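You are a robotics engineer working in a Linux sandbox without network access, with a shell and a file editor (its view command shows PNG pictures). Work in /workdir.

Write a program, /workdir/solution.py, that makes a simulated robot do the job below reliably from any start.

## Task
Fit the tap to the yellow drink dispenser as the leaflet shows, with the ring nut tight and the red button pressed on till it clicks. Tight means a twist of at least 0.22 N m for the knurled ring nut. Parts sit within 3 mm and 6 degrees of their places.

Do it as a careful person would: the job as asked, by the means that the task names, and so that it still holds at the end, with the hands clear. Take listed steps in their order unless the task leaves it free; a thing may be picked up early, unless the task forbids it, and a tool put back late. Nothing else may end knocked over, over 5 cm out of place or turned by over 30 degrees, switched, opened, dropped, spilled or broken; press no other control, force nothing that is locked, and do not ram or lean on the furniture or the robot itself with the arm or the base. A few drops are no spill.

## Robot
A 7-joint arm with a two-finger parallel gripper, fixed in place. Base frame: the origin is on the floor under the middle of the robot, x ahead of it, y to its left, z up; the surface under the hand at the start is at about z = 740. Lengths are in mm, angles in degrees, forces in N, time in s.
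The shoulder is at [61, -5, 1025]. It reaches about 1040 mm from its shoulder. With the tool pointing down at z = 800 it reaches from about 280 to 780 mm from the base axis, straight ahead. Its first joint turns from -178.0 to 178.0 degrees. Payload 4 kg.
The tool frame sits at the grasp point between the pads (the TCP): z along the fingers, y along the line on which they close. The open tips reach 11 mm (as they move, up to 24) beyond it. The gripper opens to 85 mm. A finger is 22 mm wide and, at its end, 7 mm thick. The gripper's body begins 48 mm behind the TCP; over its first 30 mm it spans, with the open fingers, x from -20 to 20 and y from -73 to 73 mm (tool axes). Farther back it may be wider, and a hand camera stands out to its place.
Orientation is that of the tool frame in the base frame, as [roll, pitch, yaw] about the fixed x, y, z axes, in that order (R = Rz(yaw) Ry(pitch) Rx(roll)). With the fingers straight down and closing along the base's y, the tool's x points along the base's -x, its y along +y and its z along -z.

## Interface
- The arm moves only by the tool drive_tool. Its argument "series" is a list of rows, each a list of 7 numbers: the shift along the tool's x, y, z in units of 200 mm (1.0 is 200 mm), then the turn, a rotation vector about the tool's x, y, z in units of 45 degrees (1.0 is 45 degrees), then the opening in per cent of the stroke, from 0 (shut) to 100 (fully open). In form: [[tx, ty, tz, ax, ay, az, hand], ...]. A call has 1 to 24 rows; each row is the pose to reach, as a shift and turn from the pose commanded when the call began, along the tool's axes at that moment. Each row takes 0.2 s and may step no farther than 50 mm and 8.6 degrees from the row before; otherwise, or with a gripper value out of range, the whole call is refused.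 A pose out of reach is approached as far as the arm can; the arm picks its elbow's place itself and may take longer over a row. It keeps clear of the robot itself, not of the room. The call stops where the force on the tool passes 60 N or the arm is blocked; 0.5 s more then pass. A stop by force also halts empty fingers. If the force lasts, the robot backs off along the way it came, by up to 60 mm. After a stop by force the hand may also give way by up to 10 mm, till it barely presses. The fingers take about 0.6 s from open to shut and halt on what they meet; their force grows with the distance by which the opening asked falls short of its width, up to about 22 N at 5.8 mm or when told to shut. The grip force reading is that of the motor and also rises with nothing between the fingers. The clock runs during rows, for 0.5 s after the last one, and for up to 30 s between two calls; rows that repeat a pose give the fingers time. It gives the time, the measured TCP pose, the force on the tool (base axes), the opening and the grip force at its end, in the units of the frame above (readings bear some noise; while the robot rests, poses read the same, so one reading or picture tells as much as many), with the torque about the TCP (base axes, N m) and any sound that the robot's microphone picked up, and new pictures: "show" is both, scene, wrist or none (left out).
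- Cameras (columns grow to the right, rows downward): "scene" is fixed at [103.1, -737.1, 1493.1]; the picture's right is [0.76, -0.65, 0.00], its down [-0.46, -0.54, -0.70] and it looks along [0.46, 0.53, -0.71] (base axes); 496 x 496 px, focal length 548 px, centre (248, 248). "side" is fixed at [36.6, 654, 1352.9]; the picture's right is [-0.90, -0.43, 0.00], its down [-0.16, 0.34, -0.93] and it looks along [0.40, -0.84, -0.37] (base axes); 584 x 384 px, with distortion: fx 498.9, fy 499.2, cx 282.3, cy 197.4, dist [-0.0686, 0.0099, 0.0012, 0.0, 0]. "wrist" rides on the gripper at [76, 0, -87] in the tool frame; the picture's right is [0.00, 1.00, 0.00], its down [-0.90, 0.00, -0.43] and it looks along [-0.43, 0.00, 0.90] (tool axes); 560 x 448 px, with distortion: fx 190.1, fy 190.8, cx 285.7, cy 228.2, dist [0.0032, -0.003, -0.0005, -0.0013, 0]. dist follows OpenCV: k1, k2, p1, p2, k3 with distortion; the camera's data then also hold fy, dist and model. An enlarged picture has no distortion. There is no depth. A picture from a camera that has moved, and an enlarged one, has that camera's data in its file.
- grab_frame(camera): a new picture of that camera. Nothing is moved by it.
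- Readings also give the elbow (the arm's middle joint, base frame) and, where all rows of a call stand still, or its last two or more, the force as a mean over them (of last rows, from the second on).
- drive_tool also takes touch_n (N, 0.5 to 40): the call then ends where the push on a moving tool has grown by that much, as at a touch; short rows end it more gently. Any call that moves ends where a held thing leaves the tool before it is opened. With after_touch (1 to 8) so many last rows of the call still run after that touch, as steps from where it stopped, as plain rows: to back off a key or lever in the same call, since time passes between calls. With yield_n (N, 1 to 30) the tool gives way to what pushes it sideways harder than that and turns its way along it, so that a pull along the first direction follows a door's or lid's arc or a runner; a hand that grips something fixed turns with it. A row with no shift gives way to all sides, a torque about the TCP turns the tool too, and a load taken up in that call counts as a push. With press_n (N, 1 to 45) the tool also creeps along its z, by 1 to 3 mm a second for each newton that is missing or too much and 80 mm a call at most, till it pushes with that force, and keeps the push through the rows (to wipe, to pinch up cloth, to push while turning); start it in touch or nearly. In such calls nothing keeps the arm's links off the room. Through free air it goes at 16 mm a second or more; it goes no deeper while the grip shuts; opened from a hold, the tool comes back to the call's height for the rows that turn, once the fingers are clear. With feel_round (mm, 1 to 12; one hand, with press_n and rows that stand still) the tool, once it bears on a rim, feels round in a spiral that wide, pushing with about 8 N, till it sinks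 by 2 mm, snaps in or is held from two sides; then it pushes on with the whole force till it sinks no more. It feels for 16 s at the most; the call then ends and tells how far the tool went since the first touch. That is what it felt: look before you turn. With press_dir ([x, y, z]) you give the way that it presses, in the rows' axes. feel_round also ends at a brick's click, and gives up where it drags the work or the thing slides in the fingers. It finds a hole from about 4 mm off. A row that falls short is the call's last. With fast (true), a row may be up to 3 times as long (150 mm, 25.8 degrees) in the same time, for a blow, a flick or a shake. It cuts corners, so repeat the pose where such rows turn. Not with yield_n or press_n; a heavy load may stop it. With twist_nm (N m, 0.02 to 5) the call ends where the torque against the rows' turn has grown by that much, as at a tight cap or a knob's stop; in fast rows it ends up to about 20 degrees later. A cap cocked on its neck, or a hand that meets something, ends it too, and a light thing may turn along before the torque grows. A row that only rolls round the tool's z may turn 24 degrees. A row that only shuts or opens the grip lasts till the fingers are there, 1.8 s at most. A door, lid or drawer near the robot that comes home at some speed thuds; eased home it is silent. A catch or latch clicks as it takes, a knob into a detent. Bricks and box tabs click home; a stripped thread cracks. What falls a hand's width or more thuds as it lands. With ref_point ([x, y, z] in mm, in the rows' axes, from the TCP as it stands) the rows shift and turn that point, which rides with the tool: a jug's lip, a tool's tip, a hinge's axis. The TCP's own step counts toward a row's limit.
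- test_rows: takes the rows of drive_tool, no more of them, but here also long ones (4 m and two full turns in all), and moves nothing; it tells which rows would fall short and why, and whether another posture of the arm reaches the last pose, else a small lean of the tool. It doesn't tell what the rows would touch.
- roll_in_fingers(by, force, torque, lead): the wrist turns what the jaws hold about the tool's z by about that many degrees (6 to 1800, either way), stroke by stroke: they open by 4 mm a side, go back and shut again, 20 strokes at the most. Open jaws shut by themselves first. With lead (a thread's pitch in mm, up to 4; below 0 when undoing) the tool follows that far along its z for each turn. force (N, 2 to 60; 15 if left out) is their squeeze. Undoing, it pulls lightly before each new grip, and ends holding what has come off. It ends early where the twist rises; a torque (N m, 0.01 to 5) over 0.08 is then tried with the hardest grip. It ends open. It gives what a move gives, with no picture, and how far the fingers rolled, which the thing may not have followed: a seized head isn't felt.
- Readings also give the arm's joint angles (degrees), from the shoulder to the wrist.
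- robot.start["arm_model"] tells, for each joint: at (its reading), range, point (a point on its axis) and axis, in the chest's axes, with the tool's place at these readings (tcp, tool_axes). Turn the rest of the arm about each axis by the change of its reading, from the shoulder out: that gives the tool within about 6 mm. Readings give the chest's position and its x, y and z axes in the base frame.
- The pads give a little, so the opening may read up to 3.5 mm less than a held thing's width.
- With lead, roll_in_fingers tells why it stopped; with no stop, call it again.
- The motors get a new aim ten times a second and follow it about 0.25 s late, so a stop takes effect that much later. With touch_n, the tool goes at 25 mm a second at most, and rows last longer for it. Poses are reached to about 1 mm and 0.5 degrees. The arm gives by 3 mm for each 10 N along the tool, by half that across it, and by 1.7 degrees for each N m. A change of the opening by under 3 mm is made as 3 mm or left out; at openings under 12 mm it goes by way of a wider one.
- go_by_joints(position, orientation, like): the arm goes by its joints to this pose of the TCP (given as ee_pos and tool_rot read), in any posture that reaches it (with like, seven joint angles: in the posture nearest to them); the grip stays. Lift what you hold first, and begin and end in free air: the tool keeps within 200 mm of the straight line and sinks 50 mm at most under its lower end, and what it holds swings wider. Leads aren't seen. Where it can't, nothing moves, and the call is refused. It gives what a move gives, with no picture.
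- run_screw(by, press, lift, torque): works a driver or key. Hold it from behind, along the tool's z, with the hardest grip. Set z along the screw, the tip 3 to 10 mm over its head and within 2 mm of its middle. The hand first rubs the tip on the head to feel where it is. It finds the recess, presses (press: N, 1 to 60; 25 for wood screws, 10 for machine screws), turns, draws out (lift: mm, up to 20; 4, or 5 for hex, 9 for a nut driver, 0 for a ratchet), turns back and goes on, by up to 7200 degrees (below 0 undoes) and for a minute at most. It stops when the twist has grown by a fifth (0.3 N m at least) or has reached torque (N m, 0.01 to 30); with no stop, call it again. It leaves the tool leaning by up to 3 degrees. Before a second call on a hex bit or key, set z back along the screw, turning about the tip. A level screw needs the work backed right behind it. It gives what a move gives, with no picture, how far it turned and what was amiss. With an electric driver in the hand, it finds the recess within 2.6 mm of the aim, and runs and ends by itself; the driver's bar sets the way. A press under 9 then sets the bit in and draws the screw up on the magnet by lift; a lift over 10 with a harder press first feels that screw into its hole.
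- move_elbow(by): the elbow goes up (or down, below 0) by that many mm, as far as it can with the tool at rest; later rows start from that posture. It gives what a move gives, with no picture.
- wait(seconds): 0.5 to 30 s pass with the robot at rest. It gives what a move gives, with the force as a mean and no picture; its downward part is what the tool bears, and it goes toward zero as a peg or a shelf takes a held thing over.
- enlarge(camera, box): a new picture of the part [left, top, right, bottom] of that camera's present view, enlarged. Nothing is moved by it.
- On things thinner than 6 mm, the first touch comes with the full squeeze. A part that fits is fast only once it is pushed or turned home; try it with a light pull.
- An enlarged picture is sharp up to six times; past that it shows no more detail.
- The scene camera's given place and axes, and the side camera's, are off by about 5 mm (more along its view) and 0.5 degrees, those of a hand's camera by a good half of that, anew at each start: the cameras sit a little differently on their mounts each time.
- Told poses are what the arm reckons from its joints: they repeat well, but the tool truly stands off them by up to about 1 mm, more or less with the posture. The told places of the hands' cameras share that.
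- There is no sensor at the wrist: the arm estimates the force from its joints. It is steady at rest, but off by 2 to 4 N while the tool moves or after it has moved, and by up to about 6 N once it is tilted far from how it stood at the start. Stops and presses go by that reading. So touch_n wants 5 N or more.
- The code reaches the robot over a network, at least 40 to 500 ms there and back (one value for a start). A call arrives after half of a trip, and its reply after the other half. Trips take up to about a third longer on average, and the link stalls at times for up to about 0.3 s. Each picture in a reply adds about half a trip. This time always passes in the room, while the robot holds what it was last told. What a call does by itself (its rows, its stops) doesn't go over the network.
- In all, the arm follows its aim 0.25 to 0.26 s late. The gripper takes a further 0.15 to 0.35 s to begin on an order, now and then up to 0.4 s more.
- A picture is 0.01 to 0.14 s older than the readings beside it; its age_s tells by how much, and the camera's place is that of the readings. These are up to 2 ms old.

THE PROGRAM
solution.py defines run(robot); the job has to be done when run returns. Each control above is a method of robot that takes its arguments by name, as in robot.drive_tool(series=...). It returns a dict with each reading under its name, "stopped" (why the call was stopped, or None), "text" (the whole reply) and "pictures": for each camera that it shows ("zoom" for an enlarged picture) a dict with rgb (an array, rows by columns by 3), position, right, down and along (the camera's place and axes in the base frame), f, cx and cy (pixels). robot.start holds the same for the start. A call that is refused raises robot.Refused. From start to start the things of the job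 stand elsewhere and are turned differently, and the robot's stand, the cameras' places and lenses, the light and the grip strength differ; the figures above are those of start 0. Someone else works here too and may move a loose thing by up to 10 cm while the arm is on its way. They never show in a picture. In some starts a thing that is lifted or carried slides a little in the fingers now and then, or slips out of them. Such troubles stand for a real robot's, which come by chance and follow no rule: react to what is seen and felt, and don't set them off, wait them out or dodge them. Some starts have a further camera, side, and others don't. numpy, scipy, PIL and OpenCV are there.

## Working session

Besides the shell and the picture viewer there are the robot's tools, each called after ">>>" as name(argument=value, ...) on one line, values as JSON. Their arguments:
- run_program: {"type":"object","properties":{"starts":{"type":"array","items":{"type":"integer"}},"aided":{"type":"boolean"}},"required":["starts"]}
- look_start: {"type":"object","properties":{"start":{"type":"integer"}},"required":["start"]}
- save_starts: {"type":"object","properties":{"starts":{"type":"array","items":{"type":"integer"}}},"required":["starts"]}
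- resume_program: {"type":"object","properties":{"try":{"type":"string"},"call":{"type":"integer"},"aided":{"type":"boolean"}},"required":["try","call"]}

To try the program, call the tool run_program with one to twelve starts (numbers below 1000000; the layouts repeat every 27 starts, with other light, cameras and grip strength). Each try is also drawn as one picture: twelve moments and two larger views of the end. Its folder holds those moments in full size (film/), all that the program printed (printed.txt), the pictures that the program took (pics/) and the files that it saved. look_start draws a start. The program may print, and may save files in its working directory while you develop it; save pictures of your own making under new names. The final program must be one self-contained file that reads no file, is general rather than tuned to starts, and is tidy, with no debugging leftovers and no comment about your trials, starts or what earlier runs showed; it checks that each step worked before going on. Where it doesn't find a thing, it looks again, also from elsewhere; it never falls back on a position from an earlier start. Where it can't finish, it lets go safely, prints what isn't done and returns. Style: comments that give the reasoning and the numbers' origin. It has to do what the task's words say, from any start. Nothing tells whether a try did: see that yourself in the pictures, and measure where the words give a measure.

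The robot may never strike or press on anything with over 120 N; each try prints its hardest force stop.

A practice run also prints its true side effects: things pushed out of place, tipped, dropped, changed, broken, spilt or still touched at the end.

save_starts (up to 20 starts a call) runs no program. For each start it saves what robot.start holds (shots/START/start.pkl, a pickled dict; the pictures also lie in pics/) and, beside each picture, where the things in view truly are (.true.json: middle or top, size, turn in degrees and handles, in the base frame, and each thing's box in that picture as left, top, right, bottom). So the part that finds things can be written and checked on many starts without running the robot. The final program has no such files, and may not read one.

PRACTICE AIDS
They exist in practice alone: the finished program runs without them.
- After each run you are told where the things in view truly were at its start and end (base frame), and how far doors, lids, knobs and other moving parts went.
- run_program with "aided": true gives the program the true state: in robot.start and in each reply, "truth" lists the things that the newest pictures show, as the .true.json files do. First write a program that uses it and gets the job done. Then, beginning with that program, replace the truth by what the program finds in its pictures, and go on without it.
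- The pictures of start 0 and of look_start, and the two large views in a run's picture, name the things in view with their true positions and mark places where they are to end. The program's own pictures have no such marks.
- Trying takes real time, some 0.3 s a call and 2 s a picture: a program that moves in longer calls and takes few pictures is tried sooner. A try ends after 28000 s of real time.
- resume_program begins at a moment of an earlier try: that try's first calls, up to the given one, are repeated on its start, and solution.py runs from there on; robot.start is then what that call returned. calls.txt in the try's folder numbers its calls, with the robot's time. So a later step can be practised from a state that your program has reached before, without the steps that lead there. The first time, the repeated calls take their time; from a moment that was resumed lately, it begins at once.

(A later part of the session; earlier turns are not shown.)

```bash
cd /workdir && cat src/40_arm.py src/50_bench.py
```

```text
# ---------------------------------------------------------------------------------------------------- the arm

def tip(opening):
    """How far the fingertips reach beyond the TCP. They swing on an arc; measured by touching the table."""
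    return np.interp(opening, (15, 27, 36, 50, 65, 85), (23.9, 23.5, 22.7, 20.3, 17.7, 11))


def hand_boxes(opening):
    """The hand as boxes [low corner, high corner] in the tool frame: pads, links and palm, then wrist and camera."""
    y, z = opening / 2, tip(opening)
    finger = np.array([[(-11, y, z - 38), (11, y + 7.5, z)], [(-15, y, -50), (15, y + 32, z - 36)]])
    body = [[(-20, -73, -90), (20, 73, -48)], [(-46, -46, -320), (46, 46, -68)], [(40, -28, -125), (104, 28, -66)]]
    return np.concatenate([finger, np.sort(finger * [1, -1, 1], axis=1), body])


def corners(box):
    return np.array([(x, y, z) for x in box[:, 0] for y in box[:, 1] for z in box[:, 2]])


def box_skin(box):
    """Points about 8 mm apart on a box's faces."""
    points = np.stack(np.meshgrid(*(np.linspace(a, b, int((b - a) / 8) + 2) for a, b in box.T)), -1).reshape(-1, 3)
    return points[np.any((points == box[0]) | (points == box[1]), axis=1)]


def clearance(pose, opening, points):
    """How far the hand stays from these points; below 0 if it would meet them."""
    local = (points - pose[0]) @ pose[1]
    gaps = np.array([np.maximum(low - local, local - high) for low, high in hand_boxes(opening)])
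    return (np.linalg.norm(np.maximum(gaps, 0), axis=2) + np.minimum(gaps.max(2), 0)).min(initial=100)


def pointing_down(yaw):
    """The tool's axes with the fingers straight down and the camera on the side of this heading."""
    return turn(Z * yaw) @ np.diag([1.0, -1, -1])


class Arm:
    """The arm with its hand and hand camera."""
    CAMERA = np.array([76.0, 0, -87])  # the camera's told place in the tool frame
    UPPER, FORE, WRIST = 420.8, 314.5, 309.5  # from shoulder to elbow, to wrist, to TCP, by the arm's model
    REACH = 724  # the wrist gets 735 from the shoulder; the rest keeps the elbow bent
    TWIST = 158  # the last joint ends at 175, and close to that the tool drifts off its line

    def __init__(self, robot):
        self.robot, start = robot, robot.start
        self.shoulder = np.array(start['chest position']) + np.array(start['arm_model']['point'][0]) * [1, 1, 0]
        self.drift = np.zeros(3)  # the camera's told place is steadier than the TCP's, so it corrects that
        self.mount = np.zeros(6)
        self.opening, self.clicked = 85, False
        self.read(start)
        self.aim = self.pose
        self.lens = View(start['pictures']['wrist'])
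        self.camera_axes = self.pose[1].T @ self.lens.axes

    def read(self, reply):
        self.reply = reply
        self.pose = (np.array(reply['ee_pos']) + self.drift,
                     Rotation.from_euler('xyz', reply['tool_rot'], degrees=True).as_matrix())
        self.width, self.grip_force = reply['gripper_width'], reply['grasp_force']
        self.clicked |= any(line.startswith('heard') and ('snap' in line or 'click' in line)
                            for line in reply['text'].splitlines())

    def polar(self, pose):
        """A pose as the arm meets it: azimuth, radius, height, the last joint's twist, and two angles of lean."""
        away = pose[0] - self.shoulder
        axes = turn(-Z * heading(away)) @ pose[1]
        lean = swing(-Z, axes[:, 2])
        return np.array([heading(away), np.hypot(*away[:2]), pose[0][2], heading(turn(-lean) @ axes[:, 0]), *lean[:2]])

    def reaches(self, pose):
        return np.linalg.norm(pose[0] - self.WRIST * pose[1][:, 2] - self.shoulder) <= self.REACH

    def suits(self, pose):
        """Whether the arm can take this pose with its elbow up and every joint short of its end."""
        (x, _, z), wrist = pose[1].T, pose[0] - self.WRIST * pose[1][:, 2] - self.shoulder
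        distance = np.linalg.norm(wrist)
        if not 270 < distance <= self.REACH:  # the elbow is folded fully at 243
            return False
        side = unit(np.cross(Z, wrist))
        dip = np.arccos((distance ** 2 + self.FORE ** 2 - self.UPPER ** 2) / (2 * distance * self.FORE))
        forearm = turn(side * np.degrees(dip)) @ wrist
        hinge = unit(np.cross(forearm, z))
        last = heading([x @ np.cross(z, hinge), x @ hinge])
        # The wrist bends by 117 degrees at most, and it has to bend downward, or the forearm would flip over.
        return between(forearm, z) <= 112 and hinge @ side > 0.1 and max(abs(last), abs(self.polar(pose)[3])) <= self.TWIST

    def from_polar(self, azimuth, radius, z, twist, sideways=0, inward=0):
        """The pose with these figures. If it is out of reach the fingers lean outward, which draws the wrist in."""
        place = self.shoulder * [1, 1, 0] + radius * level(azimuth) + Z * z
        for extra in np.arange(0, 40, 0.5):
            pose = place, turn(Z * azimuth) @ turn([sideways, inward - extra, 0]) @ pointing_down(twist)
            if self.reaches(pose):
                break
        return pose

    def leg(self, start, goal, step):
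        """Poses from start to goal, round the base and never through the last joint's end."""
        a, b = self.polar(start), self.polar(goal)
        count = 1
        while count < 300:
            path = [start] + [self.from_polar(*(a + (b - a) * k / count)) for k in range(1, count + 1)]
            # A row may turn by 8.6 degrees at most.
            excess = max(max(np.linalg.norm(q[0] - p[0]) / step, np.linalg.norm(turn_from(p[1], q[1])) / 8.3)
                         for p, q in zip(path, path[1:]))
            if excess <= 1:
                return path[1:]
            count = int(np.ceil(count * excess))
        raise Trouble('a place is out of reach')

    def move(self, *goals, step=45, **options):
        """Go through these poses. False if something stopped the tool on the way."""
        path = [self.aim]
        for goal in goals:
            path += self.leg(path[-1], goal, step)
        path = path[1:] + path[-1:]  # a last row at rest lets the arm catch up
        for first in range(0, len(path), 20):  # 20 rows stay under half a turn
            poses = path[first:first + 20]
            place, axes = self.aim
            rows = [[*(p - place) @ axes / 200, *turn_from(axes, a) @ axes / 45, self.opening / 0.85] for p, a in poses]
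            self.read(self.robot.drive_tool(series=np.array(rows).tolist(), **options))
            if self.reply['stopped'] or 'out of reach' in self.reply['text']:
                self.aim = self.pose
                return False
            self.aim = poses[-1]
        return True

    def shift(self, vector, **options):
        return self.move((self.aim[0] + vector, self.aim[1]), **options)

    def settle(self, goal):
        """The joints stick by about half a millimetre, so go on until the readings agree."""
        for _ in range(4):
            if not self.move(goal):
                break
            # What the robot aims at isn't told, so part of each miss is put down to that.
            miss, tilt = self.pose[0] - goal[0], turn_from(goal[1], self.pose[1])
            self.aim = goal[0] + 0.5 * miss, turn(0.5 * tilt) @ goal[1]
            if np.linalg.norm(miss[:2]) < 0.4 and abs(miss[2]) < 0.8:
                break

    def feel(self, goal, force=6, step=3):
        """Go gently toward a pose. True if the tool met something on the way."""
        return not self.move(goal, step=step, touch_n=force)

    def travel(self, goal, height):
        """Up to this height, across, and down to the goal. False if something stopped the tool."""
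        ends = [(np.array([*p[:2], max(p[2], height)]), axes) for p, axes in (self.aim, goal)]
        return self.move(*ends, goal)

    def grip(self, opening):
        self.opening = opening
        self.read(self.robot.drive_tool(series=[[0, 0, 0, 0, 0, 0, opening / 0.85]] * 2))

    def unfold(self, goal):
        """Go to a pose with the elbow up and the forearm untwisted, so that the last joint reads the twist."""
        self.shift(Z * max(0, goal[0][2] - self.aim[0][2]))
        azimuth, _, _, twist = self.polar(goal)[:4]
        try:
            self.read(self.robot.go_by_joints(
                position=goal[0].tolist(), like=[azimuth, 15, 0, 80, 0, 85, twist],
                orientation=Rotation.from_matrix(goal[1]).as_euler('xyz', degrees=True).tolist()))
            self.aim = self.pose
        except self.robot.Refused:
            self.move(goal)

    def look(self, point, span, blockers=()):
        """An enlarged view round a point, span mm wide there. Things behind the blockers are left out."""
        place, axes = self.pose
        lens = self.lens
        lens.eye, lens.axes = place + axes @ self.CAMERA, axes @ self.camera_axes
        half = np.clip(span * lens.scale(point) / lens.size[0], 1 / 6, 1) * lens.size / 2
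        middle = np.clip(lens.project(point), half, lens.size - half)
        box = np.round(np.r_[middle - half, middle + half]).astype(int).tolist()
        picture = self.robot.enlarge(camera='wrist', box=box)['pictures']['zoom']
        change = picture['position'] - lens.eye
        self.drift = self.drift + change
        self.pose, self.aim = (place + change, axes), (self.aim[0] + change, self.aim[1])
        fingers = [placed(self.pose, corners(box)) for box in hand_boxes(self.width)[:5]]
        return View(picture, self.mount, fingers + list(blockers))

    def above(self, point, z, twist=0, back=40):
        """A pose at the height z for a look at this point, which lies back mm ahead of the TCP, on the camera's side."""
        axes = pointing_down(heading(point - self.shoulder) + twist)
        azimuth, radius, _, twist = self.polar((point - back * axes[:, 0], axes))[:4]
        # Nearer than 300 the arm meets itself; farther than 640 the hand would come over the leaflet.
        return self.from_polar(azimuth, np.clip(radius, 300, 640), z, twist)


# ---------------------------------------------------------------------------------------------------- the bench

def yellowness(view):
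    """About 0.42 on the dispenser's band, under 0.3 on wood and near 0.1 on white."""
    r, g, b = np.moveaxis(cv2.GaussianBlur(view.rgb, (0, 0), 1.2), 2, 0)
    return (g - b) / (r + 15) * (r > g)


def yellow_middle(view, z):
    """The middle of the yellow band, taken to be at the height z, or None."""
    yellow = yellowness(view)
    points = view.at_height(np.argwhere(yellow > max(0.3, 0.75 * np.percentile(yellow, 99.7)))[:, ::-1], z)
    if len(points) < 100:
        return None
    # The leaflet's drawings are yellow too, but small.
    middle = np.median(points, axis=0)
    points = points[np.linalg.norm(points - middle, axis=1) < 140]
    return points.mean(0) if len(points) > 1500 * view.scale(middle) ** 2 else None


def band_side(view, top):
    """How much yellower the band is than the white round a stub at top, and the stub's pose that shows it."""
    band = np.array([(x, y, DECK) for x in range(BAND[0] + 5, BAND[1], 4) for y in (-52, -46, -40, 40, 46, 52)])
    white = np.array([(x, y, DECK) for x in range(BAND[1] + 2, 44, 4) for y in range(-52, 53, 8)])
    yellow = yellowness(view)
    poses = [(top, turn(Z * yaw)) for yaw in range(0, 360, 2)]
    return best_of([(view.sample(yellow, placed(p, band)).mean() - view.sample(yellow, placed(p, white)).mean(), p)
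                    for p in poses])


class Bench:
    """What is known of the table: the dispenser, the parts on it, and the loose things."""

    def __init__(self, arm):
        self.arm = arm
        self.top = 740 - FLOOR  # the stub's height; a guess until it has been touched
        self.stub = None  # the pose of its top, with x toward the ribs
        self.fitted = {}  # the height, from that top, of each part that is on
        self.loose = {}  # the pose of each loose thing
        self.upset = set()  # the parts that need not stand upright any more
        self.white = np.ones(3)  # what the hand camera makes of white

    @property
    def safe(self):
        """A height at which the hand passes over the tap with the stem, the longest part, hanging from it."""
        return self.top + 88

    # The dispenser

    def tap_solids(self):
        return [*STUB.solids, *(s.moved(height) for part, height in self.fitted.items() for s in part.shape.solids)]

    def tap_points(self):
        return placed(self.stub, Shape(*self.tap_solids()).points)

    def find_dispenser(self):
        """Find the yellow band, first with the scene camera and else from above, then the stub next to it."""
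        arm = self.arm
        seen = yellow_middle(View(arm.robot.grab_frame(camera='scene')['pictures']['scene']), self.top - 80)
        spots = [arm.shoulder * [1, 1, 0] + 520 * level(azimuth) for azimuth in (-45, 0, 45, -90, 90)]
        tap = Shape(*(solid for solid in self.tap_solids() if solid.axes[2, 2] == 1))  # no nozzle
        for spot in ([] if seen is None else [seen]) + spots:
            spot[2] = self.top + DECK
            arm.unfold(arm.above(spot, self.top + 180))
            band = yellow_middle(arm.look(spot, 900), spot[2])
            if band is None:
                continue
            arm.move(arm.above(band, self.top + 180))
            view = arm.look(band, 440)
            found = []
            for score, (place, _) in sweep(view, tap, np.eye(3), self.top, band, 160, count=8):
                contrast, pose = band_side(view, place)
                found.append((score + 2 * contrast, pose))
            for _, self.stub in sorted(found, key=lambda f: -f[0])[:2]:
                if self.measure_stub(arm.look(self.stub[0], 130), within=10):
                    return
        raise Trouble('the dispenser is not to be seen')

    def measure_stub(self, view, within=6):
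        """Bring the stub's pose up to date from this view. False if it isn't near where it was."""
        tap = Shape(*self.tap_solids())
        # The fitted parts help to find the stub, but they have play on it, so the stub alone is measured.
        bare = tap if STEM_PART in self.fitted else Shape(tap.solids[0], hidden_by=tap.solids[1:])
        score, pose = best_of([fit([view], bare, start, (X, Y), blurs=(0.3, 0.13))
                               for _, start in sweep(view, tap, self.stub[1], self.top, self.stub[0], within)])
        if score < 0.4:
            return False
        # The band's edge is square to the ribs and much longer than they are, so it tells the heading best.
        edge = np.array([(BAND[1], y, DECK) for y in np.arange(-46, 47)])
        edge = edge[view.sees(placed(pose, edge))]
        outline, blur = (edge, np.tile(Y, (len(edge), 1))), max(0.7, 0.4 * view.scale(pose[0]))
        turned = max([(pose[0], turn(Z * angle) @ pose[1]) for angle in np.arange(-25, 25, 0.25)],
                     key=lambda p: view.agreement(outline, p, blur, sharp=True))
        self.stub = turned if view.agreement(outline, turned, blur) > 0.4 else pose
        return True

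    def stub_pixel(self, view, within, rough=False):
        """Where a view shows the bare stub's top, or None. If rough, its distance may be off by 10 mm."""
        place, axes = self.stub
        _, start = best_of([found for off in ((-7, 0, 7) if rough else (0,))
                            for found in sweep(view, STUB, axes, self.top + off, place, within)])
        if not start:
            return None
        score, pose = fit([view], STUB, start, free_shifts(view, place) if rough else (X, Y), blurs=(0.3, 0.13))
        return view.project(pose[0]) if score > 0.35 else None

    def calibrate(self):
        """Find how the hand camera truly sits: from every side it must show the stub in one and the same place.

        False if it doesn't, as when the dispenser is moved meanwhile."""
        arm = self.arm
        azimuth = heading(self.stub[0] - arm.shoulder)
        arm.opening = 60
        arm.move((self.stub[0] + Z * 45, pointing_down(azimuth)))
        view = arm.look(self.stub[0] - Z * 15, 110)
        pixel = self.stub_pixel(view, 14, rough=True)
        if pixel is None:
            return False
        place = view.at_height(pixel, self.top)
        # Pictures can't tell a low camera from a high stub, so the shut fingers feel its height.
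        arm.grip(0)
        touched = arm.feel((place + Z * 10, arm.aim[1]))
        top = arm.pose[0][2] - tip(0)
        arm.move((place + Z * 42, arm.aim[1]))
        arm.grip(60)
        if not touched:
            return False
        self.top = place[2] = top
        self.stub = place, self.stub[1]
        views = []
        # Twist of the hand, and the stub's place from the TCP: where parts are held, where the stub is
        # measured later, and far off, which tells a turn of the camera from a shift.
        for twist, ahead, below in ((0, 0, 42), (120, 0, 42), (60, 62, 48), (0, 40, 170), (-60, 62, 48), (-120, 0, 42)):
            axes = pointing_down(azimuth + twist)
            arm.move((place - axes @ (ahead, 0, below), axes))
            views.append(arm.look(place - Z * 15, 90))
        for within in (14, 2, 1):
            sights = [(view, self.stub_pixel(view, within, rough=within > 2)) for view in views]
            sights = [sight for sight in sights if sight[1] is not None]
            if len(sights) < 4:
                return False

            def misses(unknowns):
                point = np.array([*unknowns[6:], top])
                for view in views:
                    view.remount(unknowns[:6])
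                # Sights agree to about 0.15 mm; the mount is told to about 3 mm and 0.3 degrees.
                return np.concatenate([(view.project(point) - pixel) / view.scale(point) / 0.15 for view, pixel in sights]
                                      + [unknowns[:3] / 3, unknowns[3:6] / 0.3])

            best = least_squares(misses, np.r_[arm.mount, self.stub[0][:2]], loss='soft_l1', f_scale=2).x
            worst = np.abs(misses(best)).max()
            self.stub = np.array([*best[6:], top]), self.stub[1]
        if len(sights) < 5 or worst > 6:
            return False
        arm.mount = best[:6]
        deck = np.array([(x, y, DECK) for x in range(-24, 40, 4) for y in (-36, -30, 30, 36)])
        colours = np.vstack([view.sample(view.rgb, placed(self.stub, deck)) for view in views])
        colours = colours[colours.max(1) <= min(245, np.median(colours.max(1)))]  # glare has no colour
        self.white = np.median(colours / colours[:, 1:2], axis=0) if len(colours) else self.white
        return self.measure_stub(arm.look(self.stub[0] - Z * 20, 130), within=2)

    # The loose things

    def obstacles(self, floor, but=None):
        """Points on all that is known to stand higher than floor."""
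        points = np.vstack([placed(self.stub, box_skin(box)) for box in DISPENSER] + [self.tap_points()[::4]]
                           + [placed(pose, part.shape.points[::4]) for part, pose in self.loose.items() if part is not but])
        return points[points[:, 2] > floor]

    def board_points(self, view, point):
        """Points on the wooden board near this point."""
        grid = np.array([(point[0] + x, point[1] + y, self.top + FLOOR + BOARD)
                         for x in range(-45, 46, 3) for y in range(-45, 46, 3)])
        grid = grid[view.sees(grid)]
        r, g, b = (view.sample(cv2.blur(view.rgb, (5, 5)), grid) / self.white).T
        return grid[(r > 1.3 * b) & (r < 1.6 * g)]

    def levels(self, point):
        """The heights of what a part near this point may rest on: the dispenser, or the table and the board."""
        return self.top + np.array([DECK] if point[2] > self.top + DECK - 30 else [FLOOR, FLOOR + BOARD])

    def look_down(self, point, span):
        """A view round a point, without what the dispenser and its tap hide there."""
        boxes = [box for box in DISPENSER if self.top + box[1, 2] > self.levels(point)[0] + 5]
        return self.arm.look(point, span, [placed(self.stub, corners(box)) for box in boxes] + [self.tap_points()])

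    def tint(self, colour, view):
        """The name of a colour. The exposure changes from view to view, so darkness is judged within the view."""
        r, g, b = colour / self.white
        if r > 1.6 * g:
            return 'red'
        if b > 1.45 * r:
            return 'blue'
        if g < 0.55 * np.median(view.rgb[..., 1][view.free > 0]):
            return 'black'
        return 'wood' if r > 1.25 * b else 'plain'

    def aim_nozzle(self, view, pose):
        """A spout's pose, turned about its axis till the nozzle is blue and the strips beside it are not.

        Edges alone would be misled by the stripe of glare along the nozzle."""
        def blueness(points):
            r, _, b = (view.sample(view.rgb, points) / self.white + 5).T
            return np.mean(np.where(view.sees(points), np.clip(np.log(b / r), 0, 0.5), 0.25))

        def match(turned):
            line = placed(turned, np.array([(x, 0, 10) for x in range(26, 44)]))
            aside = unit(np.cross(turned[1][:, 0], line[9] - view.eye))
            inside, outside = (np.vstack([line + aside * y, line - aside * y]) for y in (5, 8.5))
            return 2 * blueness(inside) - blueness(outside)

        return max([(pose[0], pose[1] @ turn(Z * spin)) for spin in range(0, 360, 2)], key=match)

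    def candidates(self, view, part, tilts, levels, near, within):
        """Rough poses, the likeliest first, where a part with one of these tilts shows its outline and its colour."""
        found = []
        for tilt in tilts:
            # Neighbouring attitudes are 12 degrees apart, which is 4 mm at a part's end; the blur bridges that.
            count = max(1, round(30 * np.sin(np.radians(tilt))))
            for yaw in np.arange(count) * 360 / count:
                axes = turn(Z * yaw) @ turn(Y * tilt)
                z = levels.mean() - (part.core.points @ axes[2]).min()
                around = None if near is None else near - axes @ part.core.middle
                found += sweep(view, part.core, axes, z, around, within, count=5, blur=0.8 if count > 1 else 0.4)
        # Seen from above, the holes of other parts pass for the colourless ones.
        others = [view.project(other.middle(pose)) for other, pose in self.loose.items()
                  if 'plain' in part.tints and other not in (part, STEM_PART, HOLDER_PART)]
        for score, pose in sorted(found, key=lambda f: -f[0])[:60]:
            pixel, scale = view.project(part.middle(pose)), view.scale(pose[0])
            if (score > 0.3 and all(np.linalg.norm(pixel - other) > 14 * scale for other in others)
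                    and view.sees(placed(pose, part.core.points)).mean() > 0.75
                    and self.tint(part.core.colour(pose, view), view) in part.tints):
                yield pose

    def spot_standing(self, view, part, levels, near, within):
        """The best (score, pose) of a part that stands upright at one of these levels."""
        found = []
        for pose in self.candidates(view, part, (0,), levels, near, within):
            pose, turns = (self.aim_nozzle(view, pose), [Z * 2]) if part is SPOUT_PART else (pose, [])
            ray = part.middle(pose) - view.eye
            found += [fit([view], part.shape, (pose[0] + ray * (z - pose[0][2]) / ray[2], pose[1]), (X, Y), turns)
                      for z in levels]
        return best_of(found)

    def spot_fallen(self, view, part, levels, near, within):
        """The best (score, pose) of a part that leans on something, lies on its side or is upside down."""
        found = []
        tilts = (20, 40, 90) if part.reversible else (20, 40, 87, 180)
        for start, _ in zip(self.candidates(view, part, tilts, levels, near, within), range(10)):
            turns = [start[1][:, 0] * 4, start[1][:, 1] * 4]
            score, pose = fit([view], part.core, start, free_shifts(view, start[0]), turns, blurs=(1.2, 0.6, 0.3, 0.13))
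            axis = pose[1][:, 2] * (np.sign(pose[1][2, 2]) if part.reversible else 1)
            axes = turn(Z * heading(axis)) @ turn(Y * between(axis, Z))  # with a level y
            pose = part.middle(pose) - axes @ part.core.middle, axes
            if part is SPOUT_PART:
                pose = self.aim_nozzle(view, pose)
            # Its size gives its distance only roughly, so if it is close to a level it is taken to rest there.
            over = min(part.foot(pose) - levels, key=abs)
            ray = part.middle(pose) - view.eye
            if -12 < over < 25:
                found.append((score, (pose[0] - ray * over / ray[2] * (over < 5), pose[1])))
        return best_of(found)

    def spot(self, view, part, point, within=np.inf):
        """The pose of a part in a view round this point, or None."""
        search = view, part, self.levels(point), point, within
        found = [self.spot_standing(*search)]
        if part in self.upset:
            score, pose = self.spot_fallen(*search)
            found.append((score - 0.05, pose))  # with more freedom anything fits a little better
        score, pose = best_of(found)
        # The grey stem scores as little as 0.54 on a grey table; chance gives about 0.35.
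        return pose if score > 0.48 else None

    def take_stock(self, view, point, but=None):
        """Note the loose things in a view round this point. One that isn't seen is still avoided where it was."""
        for part in (SPOUT_PART, BUTTON_PART, SEAL_PART, NUT_PART, HOLDER_PART, STEM_PART):
            if part in self.fitted or part is but:
                continue
            known = part.middle(self.loose[part]) if part in self.loose else None
            pose = self.spot(view, part, known, 15) if known is not None and view.sees(known[None])[0] else None
            pose = pose or self.spot(view, part, point)
            if pose:
                self.loose[part] = pose

    def look_over(self, point, aside=0):
        """A view round this point. It is aslant, since from straight above the lamp glares on the parts and the stem
        is a mere disc, and it is from the side away from the dispenser, which would hide things, or aside from that."""
        arm = self.arm
        away = wrap(heading(point - placed(self.stub, -85 * X)) - heading(point - arm.shoulder))
        arm.opening = 85
        arm.travel(arm.above(point, self.safe + 12, np.clip(away, -115, 115) + aside, back=-70), self.safe)
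        return self.look_down(point, 340)

    def spots(self):
        """Points whose views together cover the table within reach."""
        arm = self.arm
        azimuth = heading(self.stub[0] - arm.shoulder)
        return [arm.shoulder * [1, 1, 0] + radius * level(azimuth + np.degrees(along / radius)) + Z * (self.top + FLOOR)
                for radius in (450, 680) for along in range(-570, 571, 190)]

    def survey(self):
        """Look over the table, outward from what has been found, until every part has been seen."""
        spots = self.spots()
        while spots and any(part not in self.loose for part in PARTS):
            middle = np.mean([self.stub[0]] + [pose[0] for pose in self.loose.values()], axis=0)
            spot = spots.pop(np.argmin([np.linalg.norm(spot - middle) for spot in spots]))
            self.take_stock(self.look_over(spot), spot)

    def confirm(self, part):
        """See a part again from another side. A drawing on the leaflet, or a chance likeness, doesn't keep its place."""
        for aside in (35, -35, 0):
            point = part.middle(self.loose[part])
            view = self.look_over(point, aside)
            pose = self.spot(view, part, point, 15)
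            if pose:
                self.loose[part] = pose
                return True
            # It may have been moved, or knocked over.
            self.upset.add(part)
            self.loose[part] = self.spot(view, part, point) or self.loose[part]
        del self.loose[part]
        return False

    def search(self, part, near):
        """Make sure of a part's place. If it isn't where it was, look for it outward from this point."""
        if part in self.loose and self.confirm(part):
            return
        self.upset.add(part)
        spots = sorted(self.spots() + [placed(self.stub, np.array([-50, 0, DECK]))], key=lambda s: np.linalg.norm(s - near))
        for aside in (0, 40):
            for spot in spots:
                pose = self.spot(self.look_over(spot, aside), part, spot)
                if pose:
                    self.loose[part] = pose
                    if self.confirm(part):
                        return
        raise Trouble(f'the {part.name} is not to be seen')
```

```bash
cd /workdir && cat src/60_job.py; cat dev/debug.py; cat tools/build.sh
```

```text
# ---------------------------------------------------------------------------------------------------- the job

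class Job:
    HOVER = 55  # the fingertips stay this far over their goal for the last look; the stem stands 48 high at most
    LEAN = 56  # the hand leans this far at most; its body then passes 20 mm over the table

    def __init__(self, robot):
        self.arm = Arm(robot)
        self.bench = Bench(self.arm)
        self.part = PARTS[0]  # the part whose turn it is
        self.held = None  # its pose in the tool frame, while it is in the fingers
        self.sightings = 0  # how many measurements that pose rests on
        self.last = None  # where it was last known to be
        self.grasps = []  # the grasps that have been tried on it
        self.vacated = []  # places where parts stood, and where one can be stood again

    def get_ready(self):
        for _ in range(5):
            self.bench.find_dispenser()
            if self.bench.calibrate():
                return self.bench.survey()
        raise Trouble('the stub cannot be measured')

    def rise(self, height=None):
        arm = self.arm
        height = height or self.bench.safe
        for _ in range(3):  # a part that drops out halts the move
            if arm.aim[0][2] > height - 1 or arm.shift(Z * (height - arm.aim[0][2])):
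                break

    def lower(self, goal, short):
        """Go down gently till something bears the part. True if that is less than short over the goal."""
        for force in (7, 10, 10):  # a ring that rubs on the thread stops the hand early, and so may a false reading
            self.arm.feel(raised(goal, -1.5), force)
            if self.arm.pose[0][2] < goal[0][2] + short:
                return True
        return False

    # Choosing how to hold a part

    def pads_on(self, pose, axes):
        """The pose of a tool with these axes that gets most of its pads on the part, or None if that is too little."""
        part, up = self.part, pose[1][:, 2]
        facing = -axes[:, 2] @ up
        height = np.mean(part.band) + facing * np.ptp(part.band) / 2
        point = pose[0] + up * height  # on the part's axis; it has to come well between the pads
        across = np.arange(-9, 9.1, 0.5)  # its distances from the middle of the pads, which are 22 mm wide

        def room(normal, clear):
            """How far the fingertips may pass that point before a corner is lower than it by clear."""
            return (clear - 11 * abs(axes[:, 0] @ normal) - across * (axes[:, 0] @ normal)) / -(axes[:, 2] @ normal)

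        # They stay 1.2 mm over what the part rests on, and over what it will be stood on.
        depth = np.minimum(12, room(Z, point[2] - part.foot(pose) - 1.2 - (part.width / 2 + 13.5) * abs(axes[2, 1])))
        if facing > 0.5:
            depth = np.minimum(depth, room(up, height - (part.hold if facing > 0.9 else 1.2)))
        merit = 1 / (1 / np.maximum(depth, 0.01) + 1 / (11 - np.abs(across)))
        k = np.argmax(merit)
        return (point - axes @ (across[k], 0, tip(part.width) - depth[k]), axes) if merit[k] > 1.4 else None

    def gap(self, pose, points, floor):
        """How far the open hand stays from these points, and its body, by 8 mm more, from the height floor."""
        opening = self.part.width + 12
        body = np.vstack([corners(box) for box in hand_boxes(opening)[4:]])
        return min(clearance(pose, opening, points), placed(pose, body)[:, 2].min() - floor - 8)

    def ranked_grasps(self, pose, points, pitches, present):
        """Grasps across the part's axis, pitched about the line on which the fingers close; the best comes first."""
        arm, part, options = self.arm, self.part, []
        for spin in np.arange(0, 360, 7.5):
            # The spout is taken across its nozzle; beyond 24 degrees from that a pad would meet it.
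            askew = abs(wrap(2 * spin)) / 2 if part is SPOUT_PART else 0
            for pitch in pitches if askew < 24 else ():
                axes = pose[1] @ pointing_down(spin) @ turn(Y * pitch)
                lean, roll = between(axes[:, 2], -Z), abs(between(axes[:, 1], Z) - 90)
                grasp = self.pads_on(pose, axes) if lean <= self.LEAN and roll < 25 else None
                if not grasp or not arm.suits(grasp) or not arm.reaches(raised(grasp, 20)):
                    continue
                gap = self.gap(grasp, points, part.foot(pose))
                # The leaflet stands beyond the parts, so the camera is best kept to one side.
                cost = max(lean, min(abs(pitch), 60)) + roll + askew / 4 + abs(abs(arm.polar(grasp)[3]) - 90) / 30
                # The present grasp is kept if it is nearly as good, and one that came to nothing is avoided.
                cost += sum(weight for other, weight in [(present, -6)] + [(g, 15) for g in self.grasps] if other
                            and np.linalg.norm(other[0] - grasp[0]) < 20 and np.linalg.norm(turn_from(other[1], axes)) < 4.5 + weight * (weight > 0))
                options += [(cost - 3 * min(gap, 10), grasp)] * bool(gap > 0.5)
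        return [grasp for _, grasp in sorted(options, key=lambda option: option[0])]

    def choose_grasp(self, pose, board=(), present=None):
        """The grasp that keeps best clear of the neighbours, or None. If the part can't be fitted from any, it is
        one from which it can be stood up, or else laid down where there is more room."""
        part = self.part
        points = np.vstack([self.bench.obstacles(0, but=part), *board])
        points = points[(points[:, 2] > part.foot(pose) + 2) & (np.linalg.norm((points - pose[0])[:, :2], axis=1) < 330)]
        for grasp in self.ranked_grasps(pose, points, range(-25, 26, 5), present):
            # With a margin, since it will sit a little differently in the fingers.
            if all(self.placement(joined(inverse(grasp), (pose[0], pose[1] @ turn(Z * off)))) for off in (-5, 5)):
                return grasp
        grasps = self.ranked_grasps(pose, points, range(-180, 180, 5), present)
        for tilt in self.rests():
            for grasp in grasps[:60]:
                if self.parking(joined(inverse(grasp), pose), tilt):
                    return grasp
        return None

    def rests(self):
        """The tilts at which the part can be set down, the most useful first."""
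        return (0, 180, 90) if self.part.reversible else (0, 90, 180)

    def parking(self, held, tilt):
        """The tool's pose that sets the part, held in this way, on a free place at this tilt, or None."""
        arm, part, options = self.arm, self.part, []
        pitch = heading([-held[1][2, 2], held[1][0, 2]])
        lean = min(wrap(pitch + tilt), wrap(pitch - tilt), key=abs)
        for place in self.vacated if abs(lean) <= self.LEAN + 5 else ():
            points = self.bench.obstacles(place[2] + 2, but=part)
            room = np.linalg.norm((points - place)[:, :2], axis=1).min() - np.abs(part.shape.points[:, :2]).max()
            for twist in range(-150, 151, 15):
                axes = pointing_down(heading(place - arm.shoulder) + twist) @ turn(Y * lean)
                pose = joined((np.zeros(3), axes), held)
                goal = place - np.array([*part.middle(pose)[:2], part.foot(pose)]), axes
                if arm.suits(goal) and arm.reaches(raised(goal, 20)):
                    gap = min(room, self.gap(goal, points, place[2]))
                    # Round the base the hand has most freedom to lean, for this move and for the next.
                    options += [(min(gap, 20) - abs(abs(twist) - 90) / 6 - arm.polar(goal)[1] / 20 + 100, goal)] * bool(gap > 2)
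        return best_of(options)[1]

    def placement(self, held, near=None):
        """The tool's pose that seats the part, held in this way, or None. Its twist is nearest to near, or else
        such that the part hangs over the dispenser while the hand stands off, and has not far to fall."""
        arm, part, (top, axes) = self.arm, self.part, self.bench.stub
        if between(held[1][:, 2], -Z) > 30:
            return None
        near = wrap(heading(axes[:, 0]) - heading(top - arm.shoulder)) if near is None else near
        ribs = np.vstack([placed((top, axes), box_skin(box)) for box in DISPENSER[2:]])
        # Only the spout has a way round.
        poses = [joined((top + Z * part.seat, turn(Z * spin) @ axes), inverse(held))
                 for spin in ([0] if part is SPOUT_PART else range(0, 360, 10))]
        for pose in sorted(poses, key=lambda p: abs(arm.polar(p)[3] - near)):
            if (arm.suits(pose) and arm.suits(raised(pose, part.entry - part.seat + 5))
                    and clearance(pose, part.width + 8, ribs) > 1):
                return pose
        return None

    # Taking a part and setting it down

    def hover(self, grasp):
        """Bring the open hand over a grasp. False if it meets something."""
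        arm, safe = self.arm, self.bench.safe
        goal = raised(grasp, self.HOVER)
        arm.opening = self.part.width + 12
        if np.linalg.norm(goal[0] - arm.aim[0]) > 12 or np.linalg.norm(turn_from(goal[1], arm.aim[1])) > 8:
            if not arm.travel(raised(goal, max(safe - goal[0][2], 0)), safe):
                return False
        return not arm.feel(goal, force=9, step=8) or not arm.feel(goal, force=9, step=4)

    def pick(self):
        """Find the loose part and take it. False if that has to be tried again."""
        bench, part = self.bench, self.part
        bench.search(part, self.last)
        pose = bench.loose[part]
        grasp = self.choose_grasp(pose)
        for _ in range(3):
            self.last = point = part.middle(pose)
            if not grasp:
                raise Trouble(f'the hand cannot get at the {part.name}')
            if not self.hover(grasp):
                self.grasps.append(grasp)
                self.rise()
                bench.find_dispenser()
                return False
            # Things may have been moved while the hand was on its way: look round, then closely at the part.
            around = bench.look_down(point, 260)
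            bench.take_stock(around, point, but=part)
            pose = bench.spot(bench.look_down(placed(pose, part.shape.middle), 100), part, point, 15)
            if not pose:
                self.grasps.append(grasp)
                return False
            bench.loose[part] = pose
            before, grasp = grasp, self.choose_grasp(pose, [bench.board_points(around, point)], grasp) or self.choose_grasp(pose, present=grasp)
            if grasp and np.linalg.norm(turn_from(before[1], grasp[1])) < 8:
                if (pose[1][2, 2] == 1 and pose[0][2] < bench.top + DECK - 30) or not self.vacated:
                    self.vacated.append(np.array([*part.middle(pose)[:2], part.foot(pose)]))
                return self.take(pose, grasp)
        return False

    def take(self, pose, grasp):
        """Go down from over a grasp, grip the part and lift it. False if it isn't properly in the fingers then."""
        arm, part = self.arm, self.part
        self.grasps.append(grasp)
        tips = placed(grasp, corners(hand_boxes(part.width)[0]))[:, 2].min()
        arm.settle(raised(grasp, placed(pose, part.shape.points)[:, 2].max() - tips + 2))
        for _ in range(2):
            if not arm.feel(grasp) or arm.pose[0][2] < grasp[0][2] + 2:
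                break
        else:
            return False
        for _ in range(6):  # rubber that gives can make the fingers halt early
            arm.grip(part.squeeze)
            if not arm.reply['stopped']:
                break
        if not self.gripping() or abs(arm.width - part.width) > 5:
            arm.grip(part.width + 12)
            return False
        self.held = joined(inverse(arm.pose), pose)
        self.held[0][1] -= part.middle(self.held)[1]  # the fingers centre it
        self.sightings = 3  # the known height of what it stood on makes this worth several pictures
        self.bench.loose.pop(part, None)
        arm.shift(Z * 18, step=8)  # straight out of the holder, if it stands in that
        self.rise(arm.aim[0][2] + 35)
        return self.inspect()

    def gripping(self):
        """Empty fingers either shut fully or, if asked for the seal's opening, press on nothing."""
        return self.arm.width > 4 and self.arm.grip_force > 0.8

    def holds(self):
        """Whether the part is still in the fingers. They are given time to shut if it has just left them."""
        if self.held:
            self.arm.grip(self.part.squeeze)
            if not self.gripping():
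                self.held, self.last = None, self.arm.pose[0]
                self.bench.upset.add(self.part)
        return bool(self.held)

    def inspect(self):
        """Measure how the part sits in the fingers. False if it isn't to be seen there."""
        arm, part = self.arm, self.part
        if not self.gripping():
            return False
        view = arm.look(placed(joined(arm.pose, self.held), part.shape.middle), 110 if part is SPOUT_PART else 90)
        place, axes = known = joined(arm.pose, self.held)
        across = arm.pose[1][:, 1]
        # Rubber is flattened between the pads, which themselves give by 1.1 mm.
        squash = np.eye(3) - np.outer(across, across) * max(1 - (arm.width + 1.1) / part.width, 0) * (part.squeeze > 0)
        # The pads let it slide along them and pitch between them; a spout can also roll like a wheel.
        turns = [across * 4] + [axes[:, 2] * 2] * (part is SPOUT_PART)
        found = []
        for pitches, within in (((0, 7, -7), 8), ((0, 15, -15, 30, -30), 20)):
            for pitch in pitches if best_of(found)[0] < 0.6 else ():
                for _, start in sweep(view, part.core, squash @ turn(across * pitch) @ axes, place[2], place, within):
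                    start = self.bench.aim_nozzle(view, start) if part is SPOUT_PART else start
                    found.append(fit([view], part.shape, start, free_shifts(view, start[0]), turns))
        score, pose = best_of(found)
        if score < 0.45:
            return False
        pose = pose[0], np.linalg.solve(squash, pose[1])
        # One picture gives the distance only to 1 or 2 mm and the pitch to 2 degrees. So long as the part
        # shows no sign of having slid, these are averaged with what was known.
        before, now = part.middle(known), part.middle(pose)
        ray, turned = unit(now - view.eye), turn_from(axes, pose[1])
        slid = np.linalg.norm(np.cross(now - before, ray)) > 1.2 or np.linalg.norm(turned) > 4
        self.sightings = 1 if slid else self.sightings + 1
        axes = turn(turned / self.sightings) @ axes
        middle = now - ray * ((now - before) @ ray) * (1 - 1 / self.sightings)
        self.held = joined(inverse(arm.pose), (middle - axes @ part.core.middle, axes))
        return True

    def let_go(self):
        """Open the fingers and draw them up, off the part."""
        self.arm.grip(self.part.width + 8)
        self.held, self.last = None, self.arm.pose[0]
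< truncated lines 262-285 >
... twist = part.entry - part.seat + 6, None

        def goal():
            return self.inspect() and self.placement(self.held, twist)

        seat = self.placement(self.held)
        for _ in range(4):
            if not seat:
                break
            twist = arm.polar(seat)[3]
            # Stand off, so that the part doesn't hide the stub. It is carried no higher than needed.
            aside = seat[0] + Z * (lift + 6) - 62 * unit(seat[1][:, 0] * [1, 1, 0]), seat[1]
            arrived = arm.travel(aside, aside[0][2] + 4)
            seat = goal()
            if not seat or not arrived:
                continue
            view = arm.look(bench.stub[0] - Z * 20, 130, [placed(joined(arm.pose, self.held), part.shape.points)])
            if not bench.measure_stub(view):
                self.rise()
                bench.find_dispenser()
                seat = self.placement(self.held)
                continue
            seat = self.placement(self.held, twist)
            if seat:
                arm.settle(raised(seat, lift))
                seat = goal()
            if seat:
                arm.settle(raised(seat, lift - 3))
                arm.clicked = False
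                # The nut stops where its thread begins, 4 mm up, and the button 1 mm up.
                if self.lower(seat, 6.5 if part is NUT_PART else 3):
                    return self.gripping()
                arm.move(raised(seat, lift), step=10)
        return False

    def on_stub(self):
        """The part's pose if it is on the stub, home or not, or else None.

        It has play there, which one view would take for height, so there is one from above and one aslant."""
        arm, bench, part = self.arm, self.bench, self.part
        twist = np.clip(arm.polar(arm.aim)[3], -140, 140)
        for twist in (twist, twist - np.copysign(100, twist)):
            over = bench.stub[0] + Z * 55, pointing_down(heading(bench.stub[0] - arm.shoulder) + twist)
            arm.travel(over, over[0][2])
            arm.grip(70)
            views = [arm.look(bench.stub[0] - Z * 20, 130)]
            arm.shift(-70 * arm.aim[1][:, 0])
            views.append(arm.look(bench.stub[0] - Z * 20, 130))
            bench.fitted[part] = part.seat
            seen = bench.measure_stub(views[1])
            del bench.fitted[part]
            if not (seen or bench.measure_stub(views[1])):
                bench.find_dispenser()
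                continue
            found = []
            for height in np.arange(part.seat, part.entry + 3, 4):
                shape = Shape(*part.core.solids, hidden_by=[solid.moved(-height) for solid in bench.tap_solids()])
                score, pose = fit(views, shape, raised(bench.stub, height), (X, Y, Z * 2), blurs=(1.0, 0.5, 0.25))
                if np.linalg.norm((pose[0] - bench.stub[0])[:2]) < 2.5 and pose[0][2] > bench.top + part.seat - 2.5:
                    found.append((score, pose))
            score, pose = best_of(found)
            if score > 0.55:
                return bench.aim_nozzle(views[1], pose) if part is SPOUT_PART else pose
        return None

    def within(self, pose, height):
        """Whether a part on the stub is less than this over its seat, and, if it is the spout, between the ribs."""
        return (bool(pose) and pose[0][2] < self.bench.top + self.part.seat + height
                and between(pose[1][:, 0], self.bench.stub[1][:, 0]) < 12)

    def tighten(self):
        """Screw the nut down. True once it has taken well over 0.22 N m."""
        arm, bench = self.arm, self.bench
        azimuth = heading(bench.stub[0] - arm.shoulder)
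        wound = pointing_down(azimuth + 145)
        arm.opening = 48
        arm.travel((bench.stub[0] + Z * 35, wound), bench.top + 50)
        # The fingertips go to the nut's lower half, 8 mm over the spout's nozzle.
        if arm.feel((bench.stub[0] + Z * 3.5, wound), force=9):
            return False
        for _ in range(8):  # it runs free for about three turns, and a stroke is 290 degrees
            if not arm.move((bench.stub[0] + Z * 3.5, wound)):
                return False
            if not bench.measure_stub(arm.look(bench.stub[0] - Z * 20, 130), within=4):
                return False
            arm.settle((bench.stub[0] + Z * 3.5, wound))
            arm.grip(0)
            if abs(arm.width - 35) > 3:
                arm.grip(48)
                return False
            if self.stroke(azimuth):
                return True
        return False

    def stroke(self, azimuth):
        """Turn the gripped nut as far as the wrist goes, and let go. True if it became tight on the way."""
        arm = self.arm
        # The dispenser turns along on the table at 0.25 N m; pressed down by 10 N it bears about 0.4.
        pressed = self.bench.stub[0] - Z * 2.5
        arm.move((pressed, pointing_down(azimuth + 145)))
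        # The torque shows in its reading and in the hand's lag, 1.7 degrees for each N m. Each scatters by
        # 0.08 N m and has an offset, so their mean is compared with what it was while the nut ran free.
        readings, twists, twist, tight = [], [0], 145, False
        while twist > -145 and not tight:
            twist -= 16 if readings and twists[-1] < 0.12 else 4  # from free to tight takes about 20 degrees
            axes = pointing_down(azimuth + twist)
            if not arm.move((pressed, axes)):
                break
            readings.append((arm.reply['ft_torque'][2] + turn_from(axes, arm.pose[1])[2] / 1.7) / 2)
            twists.append(readings[-1] - np.median([0.1, 0.1, 0.1] + readings[:-5]))
            # If it stays up for long and rises no more, the fingers or the dispenser are slipping.
            tight = sum(twists[-3:]) / 3 > 0.29 or sum(twists[-6:]) / 6 > 0.23
        arm.move((pressed + Z * 5, arm.pose[1]))
        arm.grip(48)
        return tight

    def press_button(self):
        """Press on the button with the shut fingertips, harder each time, till it has clicked."""
        arm, bench = self.arm, self.bench
        top = bench.stub[0] + Z * (BUTTON_PART.seat + 23 + tip(0))
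        over = top + Z * 8, arm.aim[1]
        arm.move(raised(over, 14))
        arm.grip(0)
        for force in (15, 22, 32):
            arm.settle(over)
            arm.feel(raised(over, -12 - force), force=force, step=1.5)  # the arm gives 0.8 mm for each newton
            arm.move(over, step=10)
            if arm.clicked:
                break
        return arm.clicked

    def drive_home(self):
        """Tighten the nut or press the button that rests on the stub. True if that worked and it is at its seat."""
        self.bench.fitted[self.part] = self.part.seat + 2
        done = self.tighten() if self.part is NUT_PART else self.press_button()
        del self.bench.fitted[self.part]
        return done and self.within(self.on_stub(), 2.4)

    def retake(self, pose):
        """Take a part that sits wrongly on the stub off it again."""
        grasp = self.choose_grasp(pose)
        return bool(grasp) and self.hover(grasp) and self.take(pose, grasp)

    def fit_part(self, part):
        """Whatever befalls the part, look where it is and take the next step from there."""
        bench = self.bench
        self.part, self.grasps, self.arm.clicked = part, [], False
        self.last = self.vacated[-1] if self.vacated else bench.stub[0] + Z * FLOOR
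        for _ in range(12):
            near = part not in bench.loose and np.linalg.norm(self.last - bench.stub[0]) < 150
            pose = self.on_stub() if near else None
            if part in (NUT_PART, BUTTON_PART) and self.within(pose, 7):
                home = self.drive_home()
            else:
                home = self.within(pose, 2.4)
                if not home and (self.retake(pose) if pose else self.pick()) and self.place():
                    self.let_go()
                elif self.holds():
                    self.set_down()
            if home:
                bench.fitted[part] = part.seat
                return
        raise Trouble(f'the {part.name} will not go on')

    def withdraw(self):
        """Leave nothing in the fingers, and take the hand clear."""
        try:
            if self.holds():
                self.set_down()
        finally:
            self.rise(self.bench.safe + 40)


def run(robot):
    job = Job(robot)
    try:
        job.get_ready()
        for part in PARTS:
            job.fit_part(part)
        print('The tap is fitted.')
    except (Trouble, robot.Refused) as trouble:
        left = ', '.join(part.name for part in PARTS if part not in job.bench.fitted)
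        print(f'Not finished: {trouble}. Still to be fitted: {left}.')
    try:
        job.withdraw()
    except (Trouble, robot.Refused) as trouble:
        print(f'The hand could not be cleared: {trouble}.')


# ---- development wrapper (not part of the final program)
import pickle as _pk, time as _time, traceback as _tb
from PIL import Image as _Im
np.set_printoptions(suppress=True, precision=2, linewidth=200)
import builtins as _bi
_F = open('trace.txt', 'w')
def print(*a):
    _bi.print(*a, file=_F); _F.flush()
    if str(a[0]).startswith(('The ', 'Not ')): _bi.print(*a)
_STORY = []; _TINT = []; _LOG = []; _ERR = []; _SHEET = []
def _name(shape):
    for n in ('SEAL', 'SPOUT', 'NUT', 'STEM', 'BUTTON', 'HOLDER'):
        if shape.solids[0] is globals()[n].solids[0]: return n.lower()
    return 'stub'
def _draw(view, shape, pose, text):
    s = view.scale(pose[0]); k = 3.2 / s
    c = view.project(pose[0] + pose[1] @ (shape.middle if _name(shape) != 'stub' else -Z * 15))
    M = np.array([[k, 0, 128 - k * c[0]], [0, k, 128 - k * c[1]]])
    im = cv2.warpAffine(view.rgb.astype(np.uint8), M, (256, 256), flags=cv2.INTER_CUBIC)
    P, _ = shape.outline(pose, view, 3.0)
    for u in np.round(view.project(placed(pose, P)) @ M[:, :2].T + M[:, 2]).astype(int):
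        if 0 <= u[0] < 256 and 0 <= u[1] < 256: im[u[1], u[0]] = (0, 255, 0)
    cv2.putText(im, text, (2, 12), 0, .42, (255, 255, 0), 1)
    _SHEET.append(im)
_fit = fit
def fit(views, shape, pose, *a, **k):
    s, p = _fit(views, shape, pose, *a, **k)
    v = views[0]
    if _QUIET[0] <= 0:
        _draw(v, shape, p, '%d %s %.2f z%.1f' % (getattr(v, 'n', -1), _name(shape), s, p[0][2]))
        print('    fit', getattr(v, 'n', -1), _name(shape), '%.2f' % s, p[0], 'tilt %.1f' % between(p[1][:, 2], Z), 'yaw %.1f' % heading(p[1][:, 0]))
    return s, p
_QUIET = [0]
_look = Arm.look
def _look2(self, point, span, blockers=()):
    v = _look(self, point, span, blockers); v.n = len(_LOG)
    _LOG.append(dict(picture=self.robot.last_zoom, mount=self.mount.copy(), free=cv2.imencode('.png', v.free)[1], pose=self.pose, width=self.width, point=np.array(point), truth=self.robot.last_truth))
    return v
Arm.look = _look2
class _Robot:
    def __init__(s, r): s.r = r; s.start = r.start; s.Refused = r.Refused; s.calls = 0; s.last_truth = None
    def __getattr__(s, n):
        f = getattr(s.r, n)
        def g(**k):
            r = f(**k); s.calls += 1
            if n == 'enlarge':
                z = dict(r['pictures']['zoom']); z['rgb'] = cv2.imencode('.jpg', z['rgb'], [1, 97])[1]; s.last_zoom = z; s.last_truth = r.get('truth')
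            elif 'ee_pos' in r:
                extra = [l[:110] for l in r['text'].split('\n') if l.split(':')[0] not in ('t', 'ee_pos', 'tool_rot', 'wrist_force', 'ft_torque', 'gripper_width', 'grasp_force', 'joint angles', 'elbow', 'chest position', 'chest axes', 'mean force') and not l.startswith('joints allow')]
                print('      #%d' % s.calls, n[:5], len(k.get('series', [])), r['t'], r['ee_pos'], r['tool_rot'], 'F', r['wrist_force'], 'Tz', r['ft_torque'][2], 'w', r['gripper_width'], r['grasp_force'], 'j7', r['joint angles'][6], *extra)
            return r
        return g
def _trace(cls, *names):
    for n in names:
        def wrap_(f, n=n):
            def g(self, *a, **k):
                print('  >', n, *[x.name for x in a if isinstance(x, Part)], self.part.name if isinstance(self, Job) else '', '#%d' % self.arm.robot.calls)
                q = n in ('calibrate',); _QUIET[0] += q
                try: r = f(self, *a, **k)
                finally: _QUIET[0] -= q
                if n in ('find_dispenser', 'calibrate', 'measure_stub'): print('  <', n, r, self.stub[0], '%.1f' % heading(self.stub[1][:, 0]), self.arm.mount if n == 'calibrate' else '')
                elif n == 'inspect': print('  <', n, r, *([self.held[0], 'axis', self.held[1][:, 2].round(3), 'x', self.held[1][:, 0], 'n', self.sightings] if r else []))
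                elif n == 'survey': print('  <', {p.name: q[0].round(1).tolist() for p, q in self.loose.items()})
                elif n in ('confirm', 'search'): print('  <', n, r, *([self.loose[a[0]][0], 'axis', self.loose[a[0]][1][:, 2]] if a[0] in self.loose else []))
                elif n == 'choose_grasp' and r: print('  <', n, r[0], 'polar', self.arm.polar(r)[3:], 'pitch %.0f' % between(r[1][:, 2], -a[0][1][:, 2]))
                elif n == 'on_stub' and r: print('  <', n, r[0] - self.bench.stub[0] - Z * self.part.seat, '%.1f' % between(r[1][:, 0], self.bench.stub[1][:, 0]))
                else: print('  <', n, r)
                if isinstance(self, Job) and n in ('pick', 'place', 'set_down', 'on_stub', 'drive_home', 'retake'): _STORY.append(n + ('' if r or n == 'set_down' else '!'))
                if n == 'fit_part': _STORY.append('|')
                return r
            return g
        if hasattr(cls, n): setattr(cls, n, wrap_(getattr(cls, n)))
_trace(Bench, 'find_dispenser', 'calibrate', 'measure_stub', 'survey', 'confirm', 'search')
if 'Job' in globals(): _trace(Job, *[n for n in vars(Job) if not n.startswith('_') and callable(vars(Job)[n]) and n not in ('placement', 'pads_on', 'gap', 'ranked_grasps', 'rests', 'parking', 'gripping', 'within', 'rise')])
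_tint = Bench.tint
def _tint2(self, colour, view):
    t = _tint(self, colour, view); _TINT.append((view.n, t, (colour / self.white).round())); return t; print('    tint', view.n, t, (colour / self.white).round(), np.median(view.rgb[..., 1][view.free > 0])); return t
Bench.tint = _tint2
_run = run
def run(robot):
    t = _time.time(); r = _Robot(robot)
    try: _run(r)
    except Exception as e: print(_tb.format_exc()); _ERR.append(repr(e))
    _pk.dump(_LOG, open('log.pkl', 'wb'))
    for i in range(0, len(_SHEET), 42):
        ims = _SHEET[i:i + 42]
        ims += [ims[0] * 0] * (-len(ims) % 7)
        _Im.fromarray(np.vstack([np.hstack(ims[j:j + 7]) for j in range(0, len(ims), 7)])).save('fits%d.jpg' % (i // 42), quality=90)
    _bi.print(' '.join(_STORY).replace('pick place on_stub |', 'ok').replace('pick place on_stub on_stub drive_home |', 'ok'))
    _bi.print(*_ERR, 'END real %.0f s, %d calls, %d looks' % (_time.time() - t, r.calls, len(_LOG)))
cd /workdir; cat src/*.py "$@" > solution.py; python -m py_compile solution.py && wc -l solution.py
```

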